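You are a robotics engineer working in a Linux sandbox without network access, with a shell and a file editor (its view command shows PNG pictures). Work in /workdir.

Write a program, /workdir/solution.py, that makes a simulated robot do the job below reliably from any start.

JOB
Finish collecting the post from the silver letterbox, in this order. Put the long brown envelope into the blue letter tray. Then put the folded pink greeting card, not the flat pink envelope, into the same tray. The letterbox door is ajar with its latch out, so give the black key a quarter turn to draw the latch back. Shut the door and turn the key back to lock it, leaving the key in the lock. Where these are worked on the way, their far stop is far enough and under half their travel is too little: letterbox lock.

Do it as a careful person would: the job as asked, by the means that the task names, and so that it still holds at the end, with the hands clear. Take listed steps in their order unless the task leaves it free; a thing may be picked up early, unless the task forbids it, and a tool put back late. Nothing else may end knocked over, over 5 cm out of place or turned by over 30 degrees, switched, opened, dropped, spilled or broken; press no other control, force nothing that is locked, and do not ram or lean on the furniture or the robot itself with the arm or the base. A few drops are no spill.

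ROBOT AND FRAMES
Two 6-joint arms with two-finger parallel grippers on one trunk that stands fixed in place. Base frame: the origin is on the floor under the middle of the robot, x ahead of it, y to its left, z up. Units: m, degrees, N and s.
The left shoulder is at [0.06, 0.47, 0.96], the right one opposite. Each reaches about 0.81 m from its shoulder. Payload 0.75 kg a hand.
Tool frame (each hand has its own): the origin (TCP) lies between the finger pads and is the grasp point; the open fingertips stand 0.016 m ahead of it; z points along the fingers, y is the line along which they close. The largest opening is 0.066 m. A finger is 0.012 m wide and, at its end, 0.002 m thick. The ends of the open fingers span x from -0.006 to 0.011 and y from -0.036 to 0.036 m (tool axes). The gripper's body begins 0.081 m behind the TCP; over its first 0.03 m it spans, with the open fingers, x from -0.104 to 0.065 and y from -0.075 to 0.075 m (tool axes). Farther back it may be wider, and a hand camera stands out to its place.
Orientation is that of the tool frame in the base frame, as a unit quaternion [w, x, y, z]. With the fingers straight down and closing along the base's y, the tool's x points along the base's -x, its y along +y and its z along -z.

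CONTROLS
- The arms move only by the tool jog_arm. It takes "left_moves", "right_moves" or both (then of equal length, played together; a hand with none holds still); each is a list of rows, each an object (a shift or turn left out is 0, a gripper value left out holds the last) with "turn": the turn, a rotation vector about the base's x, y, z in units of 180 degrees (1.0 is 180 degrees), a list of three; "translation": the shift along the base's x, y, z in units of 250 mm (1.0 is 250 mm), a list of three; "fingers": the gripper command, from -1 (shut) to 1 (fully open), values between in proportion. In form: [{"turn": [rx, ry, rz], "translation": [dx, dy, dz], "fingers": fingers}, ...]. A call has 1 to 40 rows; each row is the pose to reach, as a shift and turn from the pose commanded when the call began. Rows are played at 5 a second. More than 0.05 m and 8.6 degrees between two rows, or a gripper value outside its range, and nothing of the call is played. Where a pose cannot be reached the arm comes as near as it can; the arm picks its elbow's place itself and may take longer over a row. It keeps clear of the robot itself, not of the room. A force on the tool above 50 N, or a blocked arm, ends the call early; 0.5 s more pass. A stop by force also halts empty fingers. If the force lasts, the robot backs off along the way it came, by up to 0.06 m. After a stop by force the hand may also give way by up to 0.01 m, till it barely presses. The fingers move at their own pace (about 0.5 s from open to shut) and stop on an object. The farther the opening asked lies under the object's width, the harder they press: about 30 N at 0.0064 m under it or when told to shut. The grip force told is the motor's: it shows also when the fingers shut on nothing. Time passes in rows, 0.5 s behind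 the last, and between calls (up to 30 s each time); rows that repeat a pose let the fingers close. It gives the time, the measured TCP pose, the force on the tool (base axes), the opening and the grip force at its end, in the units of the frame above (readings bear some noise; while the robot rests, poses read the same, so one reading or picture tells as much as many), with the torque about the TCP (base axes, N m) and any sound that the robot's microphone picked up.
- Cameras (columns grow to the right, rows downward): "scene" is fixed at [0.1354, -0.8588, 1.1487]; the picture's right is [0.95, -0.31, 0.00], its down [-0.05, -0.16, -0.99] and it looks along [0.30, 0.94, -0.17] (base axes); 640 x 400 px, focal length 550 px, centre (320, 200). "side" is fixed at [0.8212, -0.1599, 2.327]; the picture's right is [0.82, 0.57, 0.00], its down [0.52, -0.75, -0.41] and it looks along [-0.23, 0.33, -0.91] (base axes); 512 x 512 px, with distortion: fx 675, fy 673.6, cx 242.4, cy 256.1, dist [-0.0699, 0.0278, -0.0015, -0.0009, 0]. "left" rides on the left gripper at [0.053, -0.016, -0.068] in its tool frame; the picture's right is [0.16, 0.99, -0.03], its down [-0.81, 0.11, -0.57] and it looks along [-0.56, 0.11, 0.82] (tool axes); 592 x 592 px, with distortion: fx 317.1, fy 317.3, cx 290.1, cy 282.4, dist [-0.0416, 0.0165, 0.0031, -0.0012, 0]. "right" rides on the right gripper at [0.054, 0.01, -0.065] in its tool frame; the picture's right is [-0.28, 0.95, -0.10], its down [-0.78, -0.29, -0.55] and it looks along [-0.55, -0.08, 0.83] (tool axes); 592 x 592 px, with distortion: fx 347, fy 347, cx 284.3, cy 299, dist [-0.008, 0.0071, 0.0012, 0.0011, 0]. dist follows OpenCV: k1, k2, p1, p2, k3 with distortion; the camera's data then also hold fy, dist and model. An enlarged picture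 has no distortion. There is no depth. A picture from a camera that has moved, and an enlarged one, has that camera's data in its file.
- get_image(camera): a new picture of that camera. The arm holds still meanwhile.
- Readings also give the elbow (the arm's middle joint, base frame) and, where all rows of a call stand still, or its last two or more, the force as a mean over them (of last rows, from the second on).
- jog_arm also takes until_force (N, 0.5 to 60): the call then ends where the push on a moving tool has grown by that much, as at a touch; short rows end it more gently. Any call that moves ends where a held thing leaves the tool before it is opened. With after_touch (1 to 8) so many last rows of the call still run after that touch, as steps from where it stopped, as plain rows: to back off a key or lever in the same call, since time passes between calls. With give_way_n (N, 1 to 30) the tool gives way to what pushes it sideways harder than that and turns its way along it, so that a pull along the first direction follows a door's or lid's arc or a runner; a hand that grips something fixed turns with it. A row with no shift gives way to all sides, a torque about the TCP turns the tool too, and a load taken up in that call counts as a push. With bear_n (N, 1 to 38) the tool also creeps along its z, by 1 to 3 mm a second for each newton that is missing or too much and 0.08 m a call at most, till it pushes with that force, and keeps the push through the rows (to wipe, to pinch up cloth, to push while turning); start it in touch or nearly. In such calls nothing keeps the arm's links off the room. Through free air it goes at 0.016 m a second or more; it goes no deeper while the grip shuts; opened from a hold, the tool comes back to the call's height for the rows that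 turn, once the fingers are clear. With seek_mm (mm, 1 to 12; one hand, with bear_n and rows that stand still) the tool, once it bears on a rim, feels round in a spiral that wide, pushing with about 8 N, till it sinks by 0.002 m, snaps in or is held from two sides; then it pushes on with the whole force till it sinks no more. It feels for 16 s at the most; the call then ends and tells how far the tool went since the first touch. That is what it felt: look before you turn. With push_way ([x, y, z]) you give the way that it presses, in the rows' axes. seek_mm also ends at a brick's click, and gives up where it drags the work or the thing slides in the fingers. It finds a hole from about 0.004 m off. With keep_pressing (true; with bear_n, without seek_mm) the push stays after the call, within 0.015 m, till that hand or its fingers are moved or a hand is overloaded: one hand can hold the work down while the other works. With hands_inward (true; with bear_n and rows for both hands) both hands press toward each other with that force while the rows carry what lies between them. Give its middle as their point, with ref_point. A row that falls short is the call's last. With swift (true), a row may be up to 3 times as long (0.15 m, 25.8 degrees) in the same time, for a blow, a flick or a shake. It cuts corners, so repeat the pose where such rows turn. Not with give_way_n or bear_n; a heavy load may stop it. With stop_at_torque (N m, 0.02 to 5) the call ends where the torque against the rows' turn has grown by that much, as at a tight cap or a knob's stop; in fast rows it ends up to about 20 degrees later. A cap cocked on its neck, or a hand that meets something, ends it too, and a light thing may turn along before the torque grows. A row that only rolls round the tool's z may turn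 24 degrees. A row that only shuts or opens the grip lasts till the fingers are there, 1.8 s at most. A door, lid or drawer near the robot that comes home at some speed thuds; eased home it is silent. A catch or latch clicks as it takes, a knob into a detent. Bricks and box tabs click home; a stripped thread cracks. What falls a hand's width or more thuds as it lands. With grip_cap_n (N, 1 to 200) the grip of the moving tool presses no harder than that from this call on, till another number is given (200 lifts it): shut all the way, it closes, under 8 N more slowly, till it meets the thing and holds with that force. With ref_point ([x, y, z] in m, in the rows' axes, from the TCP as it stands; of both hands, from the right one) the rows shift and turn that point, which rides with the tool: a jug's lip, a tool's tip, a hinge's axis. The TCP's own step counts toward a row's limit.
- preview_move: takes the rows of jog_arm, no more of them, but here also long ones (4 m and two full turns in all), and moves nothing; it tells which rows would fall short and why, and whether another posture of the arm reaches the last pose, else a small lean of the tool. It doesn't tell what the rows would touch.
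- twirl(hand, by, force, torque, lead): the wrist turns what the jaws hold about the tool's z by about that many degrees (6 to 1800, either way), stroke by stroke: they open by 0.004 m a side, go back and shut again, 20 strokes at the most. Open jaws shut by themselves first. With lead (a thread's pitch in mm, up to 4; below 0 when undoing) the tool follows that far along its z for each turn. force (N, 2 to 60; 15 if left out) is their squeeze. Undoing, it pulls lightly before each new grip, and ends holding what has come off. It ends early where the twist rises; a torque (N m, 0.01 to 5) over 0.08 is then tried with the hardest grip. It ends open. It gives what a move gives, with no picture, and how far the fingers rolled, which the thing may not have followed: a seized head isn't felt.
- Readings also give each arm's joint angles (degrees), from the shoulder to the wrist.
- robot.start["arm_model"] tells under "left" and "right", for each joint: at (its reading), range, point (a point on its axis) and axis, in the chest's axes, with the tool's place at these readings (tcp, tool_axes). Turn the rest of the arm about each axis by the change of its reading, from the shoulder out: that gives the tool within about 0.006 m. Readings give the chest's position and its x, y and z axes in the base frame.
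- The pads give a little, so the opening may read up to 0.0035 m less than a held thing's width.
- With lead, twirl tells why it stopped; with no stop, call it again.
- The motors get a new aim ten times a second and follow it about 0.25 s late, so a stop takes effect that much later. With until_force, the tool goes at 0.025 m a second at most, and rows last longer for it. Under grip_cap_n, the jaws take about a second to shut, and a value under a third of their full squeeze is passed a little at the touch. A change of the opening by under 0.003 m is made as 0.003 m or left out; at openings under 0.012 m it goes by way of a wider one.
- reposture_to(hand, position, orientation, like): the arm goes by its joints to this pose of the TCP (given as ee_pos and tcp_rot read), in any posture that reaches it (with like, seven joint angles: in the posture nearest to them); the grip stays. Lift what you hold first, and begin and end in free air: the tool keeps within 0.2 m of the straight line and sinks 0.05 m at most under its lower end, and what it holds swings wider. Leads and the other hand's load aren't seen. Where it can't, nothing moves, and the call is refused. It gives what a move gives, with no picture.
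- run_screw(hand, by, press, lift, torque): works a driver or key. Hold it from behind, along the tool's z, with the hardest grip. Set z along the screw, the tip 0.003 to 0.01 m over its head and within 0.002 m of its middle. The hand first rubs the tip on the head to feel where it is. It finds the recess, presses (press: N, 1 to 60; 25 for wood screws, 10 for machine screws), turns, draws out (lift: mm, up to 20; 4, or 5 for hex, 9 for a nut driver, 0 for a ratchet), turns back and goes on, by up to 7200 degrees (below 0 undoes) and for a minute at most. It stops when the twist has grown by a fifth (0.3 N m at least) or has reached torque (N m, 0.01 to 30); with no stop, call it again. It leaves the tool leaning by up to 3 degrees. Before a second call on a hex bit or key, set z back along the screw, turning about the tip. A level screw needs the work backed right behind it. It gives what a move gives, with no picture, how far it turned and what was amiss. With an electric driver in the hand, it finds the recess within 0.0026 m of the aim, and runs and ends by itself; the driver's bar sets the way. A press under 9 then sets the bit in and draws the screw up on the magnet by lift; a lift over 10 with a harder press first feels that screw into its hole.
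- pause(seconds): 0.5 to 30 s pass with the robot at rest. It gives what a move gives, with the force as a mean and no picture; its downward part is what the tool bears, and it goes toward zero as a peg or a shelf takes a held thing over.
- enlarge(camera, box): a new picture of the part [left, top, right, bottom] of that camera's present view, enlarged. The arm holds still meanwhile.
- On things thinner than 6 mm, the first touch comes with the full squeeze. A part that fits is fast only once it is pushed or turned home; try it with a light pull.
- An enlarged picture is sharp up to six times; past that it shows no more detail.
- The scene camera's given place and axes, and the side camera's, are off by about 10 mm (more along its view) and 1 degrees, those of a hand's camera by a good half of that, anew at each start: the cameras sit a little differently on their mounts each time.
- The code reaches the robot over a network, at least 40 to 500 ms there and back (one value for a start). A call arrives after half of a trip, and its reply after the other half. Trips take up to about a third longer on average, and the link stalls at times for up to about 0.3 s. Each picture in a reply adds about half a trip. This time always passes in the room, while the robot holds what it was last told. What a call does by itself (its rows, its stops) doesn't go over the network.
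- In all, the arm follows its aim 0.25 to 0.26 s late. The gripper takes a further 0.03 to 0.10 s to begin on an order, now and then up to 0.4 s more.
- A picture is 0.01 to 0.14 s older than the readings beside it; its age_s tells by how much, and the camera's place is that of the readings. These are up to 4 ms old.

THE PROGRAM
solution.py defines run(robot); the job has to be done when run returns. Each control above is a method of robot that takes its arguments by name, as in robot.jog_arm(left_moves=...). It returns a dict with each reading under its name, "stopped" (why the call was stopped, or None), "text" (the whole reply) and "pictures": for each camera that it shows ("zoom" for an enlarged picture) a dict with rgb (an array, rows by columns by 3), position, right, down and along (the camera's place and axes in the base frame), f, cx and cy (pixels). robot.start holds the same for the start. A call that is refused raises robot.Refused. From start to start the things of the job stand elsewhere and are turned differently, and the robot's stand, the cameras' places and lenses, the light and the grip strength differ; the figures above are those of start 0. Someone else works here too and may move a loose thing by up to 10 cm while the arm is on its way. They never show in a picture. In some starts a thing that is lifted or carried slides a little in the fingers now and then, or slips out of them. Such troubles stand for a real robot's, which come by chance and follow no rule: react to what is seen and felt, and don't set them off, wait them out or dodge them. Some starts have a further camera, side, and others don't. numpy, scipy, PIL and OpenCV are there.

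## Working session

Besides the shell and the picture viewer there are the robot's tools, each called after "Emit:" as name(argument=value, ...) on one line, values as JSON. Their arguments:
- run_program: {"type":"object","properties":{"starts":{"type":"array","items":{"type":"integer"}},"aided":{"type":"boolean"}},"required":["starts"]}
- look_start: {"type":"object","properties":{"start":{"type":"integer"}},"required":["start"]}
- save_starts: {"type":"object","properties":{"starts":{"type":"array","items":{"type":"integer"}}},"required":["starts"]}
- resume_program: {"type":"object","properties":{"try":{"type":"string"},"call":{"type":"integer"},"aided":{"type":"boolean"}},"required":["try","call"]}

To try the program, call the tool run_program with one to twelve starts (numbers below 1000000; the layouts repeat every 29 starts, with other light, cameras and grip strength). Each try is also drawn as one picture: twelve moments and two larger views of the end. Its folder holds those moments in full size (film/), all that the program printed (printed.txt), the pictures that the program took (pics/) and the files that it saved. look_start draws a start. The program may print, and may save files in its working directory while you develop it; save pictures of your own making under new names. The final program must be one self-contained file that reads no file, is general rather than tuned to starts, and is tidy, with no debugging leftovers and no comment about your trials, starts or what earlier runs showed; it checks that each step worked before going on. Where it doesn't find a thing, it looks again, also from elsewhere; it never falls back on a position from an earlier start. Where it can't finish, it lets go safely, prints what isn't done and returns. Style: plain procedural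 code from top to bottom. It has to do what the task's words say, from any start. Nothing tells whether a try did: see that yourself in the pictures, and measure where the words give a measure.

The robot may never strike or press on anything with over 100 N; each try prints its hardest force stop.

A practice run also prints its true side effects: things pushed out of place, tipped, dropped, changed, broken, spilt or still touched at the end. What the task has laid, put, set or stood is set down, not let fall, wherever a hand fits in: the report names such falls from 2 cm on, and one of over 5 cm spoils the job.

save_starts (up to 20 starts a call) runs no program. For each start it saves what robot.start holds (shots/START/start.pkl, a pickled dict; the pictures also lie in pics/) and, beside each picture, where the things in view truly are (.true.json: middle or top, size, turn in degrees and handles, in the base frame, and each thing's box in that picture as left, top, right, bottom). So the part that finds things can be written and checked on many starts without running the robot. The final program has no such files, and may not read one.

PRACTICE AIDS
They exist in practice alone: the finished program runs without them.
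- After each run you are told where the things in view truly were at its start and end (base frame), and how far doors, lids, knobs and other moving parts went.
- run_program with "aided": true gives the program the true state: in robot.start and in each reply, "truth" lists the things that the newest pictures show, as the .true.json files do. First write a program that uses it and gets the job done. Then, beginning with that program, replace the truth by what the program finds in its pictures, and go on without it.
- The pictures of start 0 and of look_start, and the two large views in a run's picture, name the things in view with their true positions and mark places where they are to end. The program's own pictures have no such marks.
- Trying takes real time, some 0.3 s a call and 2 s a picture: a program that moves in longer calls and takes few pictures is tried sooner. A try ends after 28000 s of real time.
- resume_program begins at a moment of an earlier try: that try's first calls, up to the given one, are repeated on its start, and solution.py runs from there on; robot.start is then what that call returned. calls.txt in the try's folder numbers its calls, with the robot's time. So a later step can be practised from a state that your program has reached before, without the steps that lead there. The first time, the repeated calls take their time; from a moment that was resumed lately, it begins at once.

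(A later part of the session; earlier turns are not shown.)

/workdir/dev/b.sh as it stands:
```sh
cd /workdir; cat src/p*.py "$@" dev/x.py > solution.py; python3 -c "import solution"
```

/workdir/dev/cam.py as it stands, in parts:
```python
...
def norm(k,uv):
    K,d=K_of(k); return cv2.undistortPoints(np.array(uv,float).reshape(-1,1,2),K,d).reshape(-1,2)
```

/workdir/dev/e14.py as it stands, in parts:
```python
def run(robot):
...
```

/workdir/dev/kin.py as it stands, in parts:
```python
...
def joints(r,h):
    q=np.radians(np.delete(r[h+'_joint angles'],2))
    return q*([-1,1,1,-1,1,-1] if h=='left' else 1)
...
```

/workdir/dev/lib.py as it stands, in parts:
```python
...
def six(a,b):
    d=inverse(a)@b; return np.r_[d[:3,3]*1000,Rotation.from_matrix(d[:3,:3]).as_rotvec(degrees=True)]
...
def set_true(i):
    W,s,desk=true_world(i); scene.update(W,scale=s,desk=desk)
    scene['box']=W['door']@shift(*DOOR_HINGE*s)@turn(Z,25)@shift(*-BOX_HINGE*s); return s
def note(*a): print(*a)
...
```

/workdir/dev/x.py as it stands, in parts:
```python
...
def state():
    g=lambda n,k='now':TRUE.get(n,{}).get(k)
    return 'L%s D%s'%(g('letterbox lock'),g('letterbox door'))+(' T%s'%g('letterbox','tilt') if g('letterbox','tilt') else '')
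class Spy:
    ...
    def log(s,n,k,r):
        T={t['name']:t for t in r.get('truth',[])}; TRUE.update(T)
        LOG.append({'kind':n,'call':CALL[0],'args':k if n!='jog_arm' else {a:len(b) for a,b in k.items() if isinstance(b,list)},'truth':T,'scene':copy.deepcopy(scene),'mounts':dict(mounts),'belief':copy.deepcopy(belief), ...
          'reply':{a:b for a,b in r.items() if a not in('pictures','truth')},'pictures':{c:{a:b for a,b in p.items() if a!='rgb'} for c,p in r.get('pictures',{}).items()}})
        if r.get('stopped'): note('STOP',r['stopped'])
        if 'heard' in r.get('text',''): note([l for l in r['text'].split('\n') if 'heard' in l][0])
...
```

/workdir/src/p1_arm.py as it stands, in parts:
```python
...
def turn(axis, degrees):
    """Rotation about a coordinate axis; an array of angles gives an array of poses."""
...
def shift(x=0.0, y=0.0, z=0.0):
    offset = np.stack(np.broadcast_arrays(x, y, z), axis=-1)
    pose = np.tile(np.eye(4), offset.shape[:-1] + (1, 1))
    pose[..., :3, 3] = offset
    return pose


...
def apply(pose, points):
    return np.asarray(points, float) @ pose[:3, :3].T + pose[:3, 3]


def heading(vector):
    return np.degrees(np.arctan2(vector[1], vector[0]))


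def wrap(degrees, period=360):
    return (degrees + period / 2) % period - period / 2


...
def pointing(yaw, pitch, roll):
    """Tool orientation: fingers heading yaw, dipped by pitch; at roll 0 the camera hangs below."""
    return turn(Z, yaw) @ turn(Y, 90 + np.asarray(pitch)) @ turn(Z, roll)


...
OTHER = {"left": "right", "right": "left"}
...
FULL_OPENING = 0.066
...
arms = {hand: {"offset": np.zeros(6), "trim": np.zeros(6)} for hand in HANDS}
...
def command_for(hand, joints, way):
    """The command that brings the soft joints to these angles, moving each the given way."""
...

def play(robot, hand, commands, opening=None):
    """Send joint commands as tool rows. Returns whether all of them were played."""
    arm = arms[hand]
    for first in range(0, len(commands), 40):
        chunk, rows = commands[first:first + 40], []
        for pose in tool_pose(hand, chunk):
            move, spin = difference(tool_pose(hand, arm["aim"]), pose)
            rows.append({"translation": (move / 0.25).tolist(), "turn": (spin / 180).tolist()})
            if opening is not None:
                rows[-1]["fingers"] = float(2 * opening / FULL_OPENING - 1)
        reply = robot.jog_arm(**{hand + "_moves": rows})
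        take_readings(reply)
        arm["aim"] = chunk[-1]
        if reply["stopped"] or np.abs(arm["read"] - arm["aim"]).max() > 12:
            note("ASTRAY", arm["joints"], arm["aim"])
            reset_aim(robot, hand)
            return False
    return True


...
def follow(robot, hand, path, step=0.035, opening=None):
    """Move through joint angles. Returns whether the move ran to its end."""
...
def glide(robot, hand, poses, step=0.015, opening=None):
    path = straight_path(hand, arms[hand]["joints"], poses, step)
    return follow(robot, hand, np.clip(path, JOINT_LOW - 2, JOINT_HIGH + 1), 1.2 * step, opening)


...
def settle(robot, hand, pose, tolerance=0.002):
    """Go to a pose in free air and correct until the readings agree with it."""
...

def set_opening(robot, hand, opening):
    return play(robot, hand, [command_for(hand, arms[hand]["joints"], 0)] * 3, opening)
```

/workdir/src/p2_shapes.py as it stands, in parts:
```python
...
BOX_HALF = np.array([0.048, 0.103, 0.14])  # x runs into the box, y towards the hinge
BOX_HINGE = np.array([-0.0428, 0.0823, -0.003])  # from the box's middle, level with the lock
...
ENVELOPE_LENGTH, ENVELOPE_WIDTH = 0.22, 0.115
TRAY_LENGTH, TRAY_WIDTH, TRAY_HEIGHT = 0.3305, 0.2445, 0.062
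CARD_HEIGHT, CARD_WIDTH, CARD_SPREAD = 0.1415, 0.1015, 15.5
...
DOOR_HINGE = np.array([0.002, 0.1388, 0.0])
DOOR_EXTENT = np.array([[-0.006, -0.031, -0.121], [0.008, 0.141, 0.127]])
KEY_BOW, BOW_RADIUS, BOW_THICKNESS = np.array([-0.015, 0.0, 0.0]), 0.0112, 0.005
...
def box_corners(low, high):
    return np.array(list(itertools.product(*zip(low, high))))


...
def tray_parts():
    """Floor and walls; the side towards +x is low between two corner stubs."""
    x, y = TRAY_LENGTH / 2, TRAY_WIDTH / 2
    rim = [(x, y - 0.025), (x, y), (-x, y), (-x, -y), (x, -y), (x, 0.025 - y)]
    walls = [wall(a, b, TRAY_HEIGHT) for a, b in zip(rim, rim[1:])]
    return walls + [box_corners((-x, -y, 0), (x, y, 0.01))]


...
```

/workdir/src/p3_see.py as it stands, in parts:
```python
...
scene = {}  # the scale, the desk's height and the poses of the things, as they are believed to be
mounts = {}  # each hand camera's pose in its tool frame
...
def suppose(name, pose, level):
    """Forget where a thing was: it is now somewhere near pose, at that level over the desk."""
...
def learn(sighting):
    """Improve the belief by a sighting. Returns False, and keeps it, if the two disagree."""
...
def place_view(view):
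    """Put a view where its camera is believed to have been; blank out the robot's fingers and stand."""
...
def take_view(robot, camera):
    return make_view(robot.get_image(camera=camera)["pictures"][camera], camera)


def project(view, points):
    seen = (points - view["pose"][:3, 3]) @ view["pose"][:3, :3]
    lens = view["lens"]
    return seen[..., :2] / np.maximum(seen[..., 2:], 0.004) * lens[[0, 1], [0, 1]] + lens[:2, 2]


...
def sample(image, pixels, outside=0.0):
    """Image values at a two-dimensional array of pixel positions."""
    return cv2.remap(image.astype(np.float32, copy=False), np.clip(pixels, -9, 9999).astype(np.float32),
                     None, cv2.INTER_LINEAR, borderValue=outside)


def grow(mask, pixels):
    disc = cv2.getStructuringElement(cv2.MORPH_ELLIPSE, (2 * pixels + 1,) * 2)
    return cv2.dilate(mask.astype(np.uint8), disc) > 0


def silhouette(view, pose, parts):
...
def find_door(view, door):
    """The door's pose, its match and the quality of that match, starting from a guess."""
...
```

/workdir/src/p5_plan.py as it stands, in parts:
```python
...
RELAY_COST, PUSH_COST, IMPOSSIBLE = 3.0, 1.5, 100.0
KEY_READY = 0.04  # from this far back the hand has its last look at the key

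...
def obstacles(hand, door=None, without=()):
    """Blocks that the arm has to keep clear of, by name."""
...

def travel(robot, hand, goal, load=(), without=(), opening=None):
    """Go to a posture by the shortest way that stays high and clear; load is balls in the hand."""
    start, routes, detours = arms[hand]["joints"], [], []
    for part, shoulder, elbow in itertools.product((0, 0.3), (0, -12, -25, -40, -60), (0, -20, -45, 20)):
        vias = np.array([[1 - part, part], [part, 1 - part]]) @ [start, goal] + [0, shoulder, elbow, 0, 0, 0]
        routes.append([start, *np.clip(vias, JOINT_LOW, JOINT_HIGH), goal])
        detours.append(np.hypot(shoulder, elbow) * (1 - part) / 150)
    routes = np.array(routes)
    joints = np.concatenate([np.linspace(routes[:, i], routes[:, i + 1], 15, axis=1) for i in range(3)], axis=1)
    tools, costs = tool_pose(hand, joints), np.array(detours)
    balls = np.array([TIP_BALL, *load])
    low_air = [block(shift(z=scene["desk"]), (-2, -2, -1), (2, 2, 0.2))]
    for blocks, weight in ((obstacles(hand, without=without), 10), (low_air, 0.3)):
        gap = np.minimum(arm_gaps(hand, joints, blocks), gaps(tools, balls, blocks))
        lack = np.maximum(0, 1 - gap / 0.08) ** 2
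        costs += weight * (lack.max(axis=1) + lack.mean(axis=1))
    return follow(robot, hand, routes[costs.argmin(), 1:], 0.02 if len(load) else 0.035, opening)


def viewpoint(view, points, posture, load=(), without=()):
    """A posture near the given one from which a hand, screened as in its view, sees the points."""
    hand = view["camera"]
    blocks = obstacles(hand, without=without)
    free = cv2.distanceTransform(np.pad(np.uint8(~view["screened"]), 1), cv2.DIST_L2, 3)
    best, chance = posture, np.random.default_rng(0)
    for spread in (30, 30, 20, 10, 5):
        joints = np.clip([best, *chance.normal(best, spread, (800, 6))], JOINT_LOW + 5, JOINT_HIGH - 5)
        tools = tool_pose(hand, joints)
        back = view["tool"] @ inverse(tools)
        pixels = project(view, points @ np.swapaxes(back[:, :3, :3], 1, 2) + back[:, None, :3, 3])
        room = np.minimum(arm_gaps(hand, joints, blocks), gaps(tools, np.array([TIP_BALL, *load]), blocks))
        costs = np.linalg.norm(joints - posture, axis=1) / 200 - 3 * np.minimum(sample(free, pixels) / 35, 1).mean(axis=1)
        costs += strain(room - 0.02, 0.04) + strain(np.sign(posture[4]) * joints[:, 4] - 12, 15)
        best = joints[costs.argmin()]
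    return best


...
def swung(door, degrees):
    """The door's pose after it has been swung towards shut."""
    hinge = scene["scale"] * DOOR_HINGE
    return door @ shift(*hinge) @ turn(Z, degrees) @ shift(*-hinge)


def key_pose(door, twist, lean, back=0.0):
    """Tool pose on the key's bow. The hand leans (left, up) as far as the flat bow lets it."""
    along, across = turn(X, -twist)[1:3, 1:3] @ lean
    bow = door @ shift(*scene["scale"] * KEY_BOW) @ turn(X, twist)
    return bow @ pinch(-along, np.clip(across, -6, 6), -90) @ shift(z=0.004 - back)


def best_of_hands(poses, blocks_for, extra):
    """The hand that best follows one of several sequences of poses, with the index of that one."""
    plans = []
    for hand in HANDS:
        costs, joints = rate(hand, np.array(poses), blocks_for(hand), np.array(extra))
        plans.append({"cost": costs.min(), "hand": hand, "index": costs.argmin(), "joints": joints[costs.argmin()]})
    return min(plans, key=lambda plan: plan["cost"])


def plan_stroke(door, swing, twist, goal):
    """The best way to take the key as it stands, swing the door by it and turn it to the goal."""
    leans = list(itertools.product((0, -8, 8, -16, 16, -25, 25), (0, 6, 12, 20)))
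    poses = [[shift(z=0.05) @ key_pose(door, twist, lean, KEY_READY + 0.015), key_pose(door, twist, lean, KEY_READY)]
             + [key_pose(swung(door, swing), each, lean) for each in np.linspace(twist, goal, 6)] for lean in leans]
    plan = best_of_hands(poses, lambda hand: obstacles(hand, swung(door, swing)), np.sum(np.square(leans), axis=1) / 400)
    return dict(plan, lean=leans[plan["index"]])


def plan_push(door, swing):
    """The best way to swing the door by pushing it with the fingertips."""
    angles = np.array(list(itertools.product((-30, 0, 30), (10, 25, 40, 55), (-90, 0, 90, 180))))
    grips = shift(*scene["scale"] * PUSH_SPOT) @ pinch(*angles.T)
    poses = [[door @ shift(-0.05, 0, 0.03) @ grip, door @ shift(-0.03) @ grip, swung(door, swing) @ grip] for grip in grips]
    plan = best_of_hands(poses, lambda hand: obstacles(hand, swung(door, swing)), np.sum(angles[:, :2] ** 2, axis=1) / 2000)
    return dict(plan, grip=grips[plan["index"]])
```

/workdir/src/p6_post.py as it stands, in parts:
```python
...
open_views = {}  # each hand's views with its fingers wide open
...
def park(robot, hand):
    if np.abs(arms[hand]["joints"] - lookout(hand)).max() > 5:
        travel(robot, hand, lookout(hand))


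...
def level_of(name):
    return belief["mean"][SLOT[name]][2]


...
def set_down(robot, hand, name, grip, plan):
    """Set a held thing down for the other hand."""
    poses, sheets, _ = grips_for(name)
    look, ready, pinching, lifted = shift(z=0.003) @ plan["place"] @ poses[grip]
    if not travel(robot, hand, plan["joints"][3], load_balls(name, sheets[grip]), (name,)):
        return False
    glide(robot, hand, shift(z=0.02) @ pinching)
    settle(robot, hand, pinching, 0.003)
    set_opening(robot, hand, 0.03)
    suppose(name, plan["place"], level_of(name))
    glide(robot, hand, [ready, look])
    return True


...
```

```bash
cd /workdir && python3 - <<'E'
p=open('src/p2_shapes.py').read()
p=p.replace("0.3305, 0.2445, 0.062","0.3255, 0.2395, 0.06").replace("(x, y, 0.01))]","(x, y, 0.007))]")
open('src/p2_shapes.py','w').write(p)
p=open('src/p5_plan.py').read()
a=p.index("def key_pose"); b=p.index("def best_of_hands"); c=p.index("def plan_stroke"); d=p.index("def plan_push")
p=p[:a]+'''def key_pose(door, twist, lean, back=0.0):
    """Tool pose on the key's bow. lean is along the bow and across it, each with the bow level and upright."""
    along, across = (np.interp(twist, (0, 90), ends) for ends in lean)
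    bow = door @ shift(*scene["scale"] * KEY_BOW) @ turn(X, twist)
    return bow @ pointing(along, across, -90) @ shift(z=-KEY_DEPTH - back)


'''+p[b:c]+'''def plan_stroke(door, swing, twist, goal):
    """The best way to take the key as it stands, swing the door by it and turn it to or towards a goal."""
    options, poses, extra = [], [], []
    for along, slip, level, upright, short in itertools.product(
            (0, -6, 6, -12, 12, -20, 20), (0, -10, 10), (0, 6), (0, -6, 6), (0, 20, 45, 75)):
        lean, reach = ((along, along + slip), (level, upright)), goal - np.sign(goal - twist) * short
        if abs(goal - twist) - short >= 25:
            options.append({"lean": lean, "reach": reach})
            ready = key_pose(door, twist, lean, KEY_READY)
            poses.append([shift(z=0.05) @ ready @ shift(z=-0.015), ready]
                         + [key_pose(swung(door, swing), each, lean) for each in np.linspace(twist, reach, 5)])
            extra.append(np.sum(np.square([along / 25, slip / 9, level / 20, upright / 9, short / 40])))
    plan = best_of_hands(poses, lambda hand: obstacles(hand, swung(door, swing)), extra)
    return dict(plan, **options[plan["index"]])


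'''+p[d:]
p=p.replace("KEY_READY = 0.04 ","KEY_DEPTH = 0.01  # the middle of the pinched bow lies this far ahead of the TCP\nKEY_READY = 0.04 ")
p=p.replace('''def travel(robot, hand, goal, load=(), without=(), opening=None):
    """Go to a posture by the shortest way that stays high and clear; load is balls in the hand."""''','''def route(hand, goal, load, without):
    """The shortest way to a posture that stays high and clear; load is balls in the hand."""''')
p=p.replace('''    return follow(robot, hand, routes[costs.argmin(), 1:], 0.02 if len(load) else 0.035, opening)
''','''    return routes[costs.argmin(), 1:]


def travel(robot, hand, goal, load=(), without=(), opening=None):
    """Go to a posture, planning anew if the arm halts on the way. Returns whether it arrived."""
    step = 0.02 if len(load) else 0.035
    return any(follow(robot, hand, route(hand, goal, load, without), step, opening) for _ in range(3))
''')
p=p.replace("def viewpoint(view, points, posture, load=(), without=()):","def viewpoint(view, points, posture, load=(), without=(), eye=None):")
p=p.replace('''        best = joints[costs.argmin()]
    return best''','''        if eye is not None:
            costs += np.linalg.norm((tools @ mounts[hand])[:, :3, 3] - eye, axis=1) ** 2 / 0.02
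        best = joints[costs.argmin()]
    return best''')
open('src/p5_plan.py','w').write(p)
p=open('src/p6_post.py').read()
p=p.replace('''    glide(robot, hand, shift(z=0.02) @ pinching)
    settle(robot, hand, pinching, 0.003)
''','''    settle(robot, hand, shift(z=0.025) @ pinching, 0.004)
    glide(robot, hand, pinching, 0.006)
''').replace("shift(z=0.003) @ plan","shift(z=0.005) @ plan")
open('src/p6_post.py','w').write(p)
p=open('src/p1_arm.py').read()
p=p.replace("def play(robot, hand, commands, opening=None):","def play(robot, hand, commands, opening=None, **options):").replace('''**{hand + "_moves": rows})''','''**{hand + "_moves": rows}, **options)''')
p=p.replace('''def set_opening(robot, hand, opening):
    return play(robot, hand, [command_for(hand, arms[hand]["joints"], 0)] * 3, opening)''','''def set_opening(robot, hand, opening, squeeze=200):
    return play(robot, hand, [command_for(hand, arms[hand]["joints"], 0)] * 3, opening, grip_cap_n=squeeze)


def let_go(robot, hand, opening):
    """Ease the grip before opening it, so that what it held isn't flicked away."""
    set_opening(robot, hand, 0.0, squeeze=2)
    set_opening(robot, hand, opening)''')
open('src/p1_arm.py','w').write(p)
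E
cat > src/p7_lock.py <<'E'


# ---------------------------------------------------------------- the lock

LATCH_OUT, LATCH_IN = 0, 90  # the lock's two stops
KEY_PLAY, MOST_PRY = 16, 38
key = {"twist": LATCH_OUT, "drawn": 0.0}  # how far the key is turned, and drawn out of the lock


def ajar():
    return wrap(heading(scene["box"][:, 0]) - heading(scene["door"][:, 0]))


def box_behind(door, angle):
    """The box's pose if its door stands ajar by that angle."""
    return door @ shift(*scene["scale"] * DOOR_HINGE) @ turn(Z, angle) @ shift(*-scene["scale"] * BOX_HINGE)


def expect_door(door, angle):
    suppose("door", door, level_of("door"))
    scene["box"] = box_behind(scene["door"], angle)


def observe_door(view):
    """Learn the door's place from a view. Returns its pose as that view shows it, or None."""
    angle = ajar()
    for swing in (0, 12, -12, -24):
        door, match, quality = find_door(view, swung(scene["door"], swing))
        note("door", round(quality, 2), six(scene["door"], door))
        if quality > 0.7:
            expect_door(door, angle)
            learn({"view": view, "name": "door", "match": match, "pose": door})
            place_view(view)
            return find_door(view, scene["door"])[0]
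    return None


def observe_box(view, door):
    """Learn the box's heading: that along which the lines on its top run."""
    light = np.log(view["smooth"].mean(axis=2) + 15)
    hidden = np.float32(view["blind"] | grow(silhouette(view, door, [scene["scale"] * box_corners(*DOOR_EXTENT)]), 3))
    x, y = np.meshgrid(np.arange(-0.1, 0.07, 0.001), np.linspace(-0.08, 0.08, 50))
    top = scene["scale"] * np.stack([x, y, 0 * x + BOX_HALF[2]], axis=-1)
    angles, scores = np.arange(-6, 60, 0.5), []
    for angle in angles:
        pixels = project(view, apply(box_behind(door, angle), top))
        slopes = np.clip(np.gradient(sample(light, pixels), axis=1), -0.08, 0.08) * (sample(hidden, pixels, 1.0) == 0)
        scores.append(np.sum(slopes.mean(axis=0) ** 2))
    note("BOX", angles[np.argmax(scores)], "%.1f" % (max(scores) / np.median(scores)), state())
    scene["box"] = box_behind(scene["door"], angles[np.argmax(scores)])


def observe_key(view, door):
    """Learn how the key stands from its dark bow."""
    rim = BOW_RADIUS * turn(Z, np.arange(0, 360, 20))[:, :3, 0]
    bow = scene["scale"] * (KEY_BOW + np.vstack([rim + [0, 0, side * BOW_THICKNESS / 2] for side in (-1, 1)]))
    middle = tuple(project(view, apply(door, bow.mean(axis=0))))
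    dark = cv2.getRectSubPix(-np.log(view["smooth"].max(axis=2) + 15), (144, 144), middle)
    scores = {}
    for twist, drawn in itertools.product(range(-30, 121, 3), np.arange(0, 0.02, 0.003)):
        shape = np.float32(silhouette(view, door @ shift(-drawn) @ turn(X, twist), [bow]))
        shape = cv2.getRectSubPix(shape, (140, 140), middle)
        shape -= cv2.GaussianBlur(shape, (0, 0), 6)
        scores[twist, drawn] = cv2.matchTemplate(dark, shape, cv2.TM_CCORR).max() / (np.linalg.norm(shape) + 1e-6)
    key["twist"], key["drawn"] = max(scores, key=scores.get)
    note("KEY", key["twist"], round(1000 * key["drawn"]), round(max(scores.values())), state())


def look_at_letterbox(robot, plan):
    """Look down on the letterbox with the hand of a plan. Returns whether it was found."""
    hand = plan["hand"]
    park(robot, OTHER[hand])
    corners = apply(scene["box"], scene["scale"] * box_corners((-0.09, -0.09, -0.07), (0.03, 0.09, 0.14)))
    for eye in ((-0.27, 0, 0.27), (-0.35, -0.08, 0.33)):
        posture = viewpoint(open_views[hand][0], corners, plan["joints"][0], eye=apply(scene["box"], eye))
        travel(robot, hand, posture, opening=FULL_OPENING)
        view = take_view(robot, hand)
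        door = observe_door(view)
        if door is not None:
            observe_box(view, door)
            return True
    return False


def look_at_key(robot, hand):
    """Look at door and key from close by. Returns the door's pose as seen, or None."""
    view = take_view(robot, hand)
    door = observe_door(view)
    if door is not None:
        observe_key(view, door)
    return door


def push_door(robot, plan, angle):
    """Push the door with the fingertips until it stands ajar by that angle."""
    hand, pushed = plan["hand"], swung(scene["door"], ajar() - angle)
    before = scene["door"] @ shift(-0.03) @ plan["grip"]
    note("push", hand, round(plan["cost"], 1), plan["index"])
    if travel(robot, hand, plan["joints"][0], opening=0.0) and settle(robot, hand, before, 0.004):
        glide(robot, hand, pushed @ plan["grip"], 0.004)
        expect_door(pushed, angle)
        glide(robot, hand, before, 0.006)


def pry_angle(hand):
    """How far the hand is twisted against the bow, by how far the bow has pried the fingers open."""
    angles = np.radians(np.arange(50))
    widths = 0.0093 * np.tan(angles) + 0.0047 / np.cos(angles)
    return np.interp(arms[hand]["opening"], widths, np.degrees(angles))


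def twist_key(robot, plan, door, twist, stop):
    """Turn the pinched key until the lock is felt at a stop, then ease off. Returns the hand's twist."""
    hand, way = plan["hand"], np.sign(plan["reach"] - twist)
    lack = way * (stop - twist) + KEY_PLAY
    while lack > 1 and pry_angle(hand) < MOST_PRY and way * (plan["reach"] - twist) > 1:
        step = min(np.clip(min(lack - 8, MOST_PRY - pry_angle(hand)), 5, 24), way * (plan["reach"] - twist))
        twist += way * step
        if not glide(robot, hand, key_pose(door, twist, plan["lean"]), 0.004):
            return twist
        before, lack = lack, way * (stop - twist) + KEY_PLAY + pry_angle(hand)
        note("t%.0f w%.1f" % (twist, arms[hand]["opening"] * 1000), state())
        if lack < 4 and before - lack < step / 2:
            break
    twist -= way * (pry_angle(hand) + KEY_PLAY - 3)
    glide(robot, hand, key_pose(door, twist, plan["lean"]), 0.004)
    return twist


def stroke(robot, plan, door, angle, stop):
    """Pinch the key, swing the door by it to an angle, turn it towards a stop and let go."""
    hand, lean, twist = plan["hand"], plan["lean"], key["twist"]
    set_opening(robot, hand, 0.035)
    if settle(robot, hand, key_pose(door @ shift(-key["drawn"]), twist, lean), 0.001):
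        set_opening(robot, hand, 0.0)
        note("held", arms[hand]["opening"])
        if 0.002 < arms[hand]["opening"] < 0.008:
            door = shift(z=0.001) @ swung(door, max(0, ajar() - angle))
            expect_door(door, np.clip(angle, 0, ajar()))
            if glide(robot, hand, key_pose(door, twist, lean), 0.004):
                twist = twist_key(robot, plan, door, twist, stop)
        if arms[hand]["opening"] > 0.002:
            let_go(robot, hand, 0.025)
    glide(robot, hand, key_pose(door, twist, lean, KEY_READY), 0.006)
    set_opening(robot, hand, FULL_OPENING)


def plan_turning(angle, stop):
    """The next move towards having the door at an angle and the lock at a stop: a stroke or a push."""
    door, swing = scene["door"], max(0, ajar() - angle)
    goal = stop + np.sign(stop - 45) * (KEY_PLAY + MOST_PRY)
    plan = plan_stroke(door, swing, key["twist"], goal)
    note("stroke", plan["hand"], plan["lean"], plan["reach"], round(plan["cost"], 1), "ajar", round(ajar(), 1))
    if swing > 5 and plan["cost"] > PUSH_COST + plan_stroke(swung(door, swing), 0, key["twist"], goal)["cost"]:
        return plan_push(door, swing)
    return plan


def turn_key(robot, angle, stop):
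    """Bring the door to an angle and turn the key to a stop. Returns whether it is seen to stand there."""
    for _ in range(7):
        if not look_at_letterbox(robot, plan_turning(angle, stop)):
            return False
        plan = plan_turning(angle, stop)
        hand, planned = plan["hand"], key["twist"]
        if plan["cost"] >= IMPOSSIBLE:
            return False
        park(robot, OTHER[hand])
        if "grip" in plan:
            push_door(robot, plan, angle)
        elif travel(robot, hand, plan["joints"][0], opening=FULL_OPENING):
            settle(robot, hand, key_pose(scene["door"], planned, plan["lean"], KEY_READY), 0.003)
            door = look_at_key(robot, hand)
            if door is not None and abs(key["twist"] - planned) < 20:
                stroke(robot, plan, door, angle, stop)
                if look_at_key(robot, hand) is not None and abs(key["twist"] - stop) < 10 and key["drawn"] < 0.005:
                    return True
    return False


def lock_letterbox(robot):
    if turn_key(robot, 13, LATCH_IN) and turn_key(robot, -2, LATCH_OUT):
        look_at_letterbox(robot, plan_turning(0, LATCH_IN))
E
sh dev/b.sh; cat > dev/a24.py <<'E'
from lib import *
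for i in range(29):
    if i in (0,1,17,18,22,23,25,26,24,13,6): continue
    s=set_true(i); scene.pop('card'); scene.pop('envelope'); d=scene['door']; o=[]; t0=time.time()
    for a,sw,t,g in ((0,12,0,144),(12,0,0,144),(12,15,90,-54),(25,2,90,-54),(25,2,20,-54)):
        p=plan_stroke(swung(d,a),sw,t,g); o.append('%5.1f %s %4d %-12s|'%(min(p['cost'],999),p['hand'][0],p['reach'],' '.join(map(str,np.ravel(p['lean'])))))
    print('%2d'%i,*o)
print(time.time()-t0)
E
python3 dev/a24.py
```

```text
 2 103.3 l  144 0 10 0 6    |   4.0 l  144 12 2 6 0    |   1.8 l  -34 -20 -20 6 0 |   0.5 l  -54 -6 -6 6 0   |   0.1 l  -54 6 6 0 0     |
 3 110.9 l   69 12 12 6 0   |   2.3 l  144 0 0 0 0     |   1.3 l  -54 -6 -6 6 6   |   0.5 l  -54 0 0 0 0     |   0.2 l  -54 6 6 0 0     |
 4   0.4 l  144 0 0 0 0     |   0.4 l  144 0 0 0 0     |   1.5 r  -54 0 0 0 6     |   1.1 r  -54 0 0 0 0     |   0.6 r  -54 12 12 6 0   |
 5   1.7 l  124 -6 -6 6 -6  |   1.7 l  124 -6 -6 6 -6  |   1.6 r  -54 0 0 0 6     |   1.1 r  -54 0 0 0 0     |   0.6 r  -54 6 6 6 0     |
 7   1.0 l  144 -6 -6 6 -6  |   0.9 l  144 0 0 0 0     |   3.3 l   -9 -20 -20 6 -6|   3.3 l   -9 -20 -20 6 -6|   1.7 r  -54 12 12 6 6   |
 8   1.6 l  144 -6 -6 6 -6  |   1.6 l  144 -6 -6 6 -6  |   1.1 r  -54 0 0 6 6     |   0.6 r  -54 0 0 6 0     |   0.3 r  -54 6 6 6 0     |
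 9   1.6 l  144 -6 -6 6 -6  |   1.6 l  144 -6 -6 6 -6  |   1.4 r  -54 0 0 6 6     |   0.9 r  -54 0 0 6 0     |   0.4 r  -54 6 6 6 0     |
10   4.5 l  144 20 10 6 0   |   0.8 l  144 6 6 6 0     |   1.1 l  -54 -6 -6 6 6   |   0.4 l  -54 0 0 6 0     |   0.1 l  -54 6 6 0 0     |
11   5.7 l  144 20 10 6 0   |   1.6 l  144 6 6 6 0     |   1.3 l  -54 -12 -12 6 0 |   0.3 l  -54 0 0 6 0     |   0.1 l  -54 6 6 0 0     |
12   1.4 l  144 -6 -6 6 -6  |   1.4 l  144 -6 -6 6 -6  |   2.4 r  -54 0 -10 6 0   |   1.1 r  -34 0 0 0 0     |   0.5 r  -54 6 6 6 0     |
14   0.2 l  144 0 0 0 0     |   0.2 l  144 0 0 0 0     |   1.8 l  -34 -20 -20 6 0 |   1.8 l  -34 -20 -20 6 0 |   0.9 r  -54 12 12 6 0   |
15   2.4 r  144 6 -4 6 0    |   1.7 r  124 0 0 6 6     |   1.0 r  -34 -6 -6 6 0   |   0.5 r  -54 0 0 6 0     |   0.2 r  -54 6 6 6 0     |
16   5.7 l  144 20 10 6 0   |   1.4 l  144 6 6 6 0     |   1.3 l  -34 -20 -20 6 0 |   0.4 l  -54 0 0 6 0     |   0.1 l  -54 6 6 0 0     |
19   0.8 l  144 0 0 0 0     |   0.8 l  144 0 0 0 0     |   1.5 r  -54 0 0 0 6     |   1.0 r  -54 0 0 0 0     |   0.5 r  -54 6 6 6 0     |
20   3.5 l  144 12 12 6 0   |   0.6 l  144 6 6 6 0     |   0.7 l  -34 -12 -12 6 0 |   0.3 l  -54 0 0 6 0     |   0.1 l  -54 6 6 0 0     |
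21   2.0 r  144 6 -4 6 0    |   0.8 r  144 0 0 0 0     |   0.8 r  -54 0 0 6 0     |   0.5 r  -54 0 0 6 0     |   0.2 r  -54 6 6 6 0     |
27 103.4 l  144 0 10 0 6    |   2.2 l  144 6 6 6 0     |   1.5 l  -34 -20 -20 6 0 |   0.3 l  -54 0 0 6 0     |   0.1 l  -54 6 6 0 0     |
28   1.6 r  124 12 12 0 0   |   0.8 r  124 0 0 6 0     |   0.3 r  -54 0 0 0 0     |   0.0 r  -54 0 0 0 0     |   0.0 r  -54 0 0 0 0     |
1.6759002208709717
```

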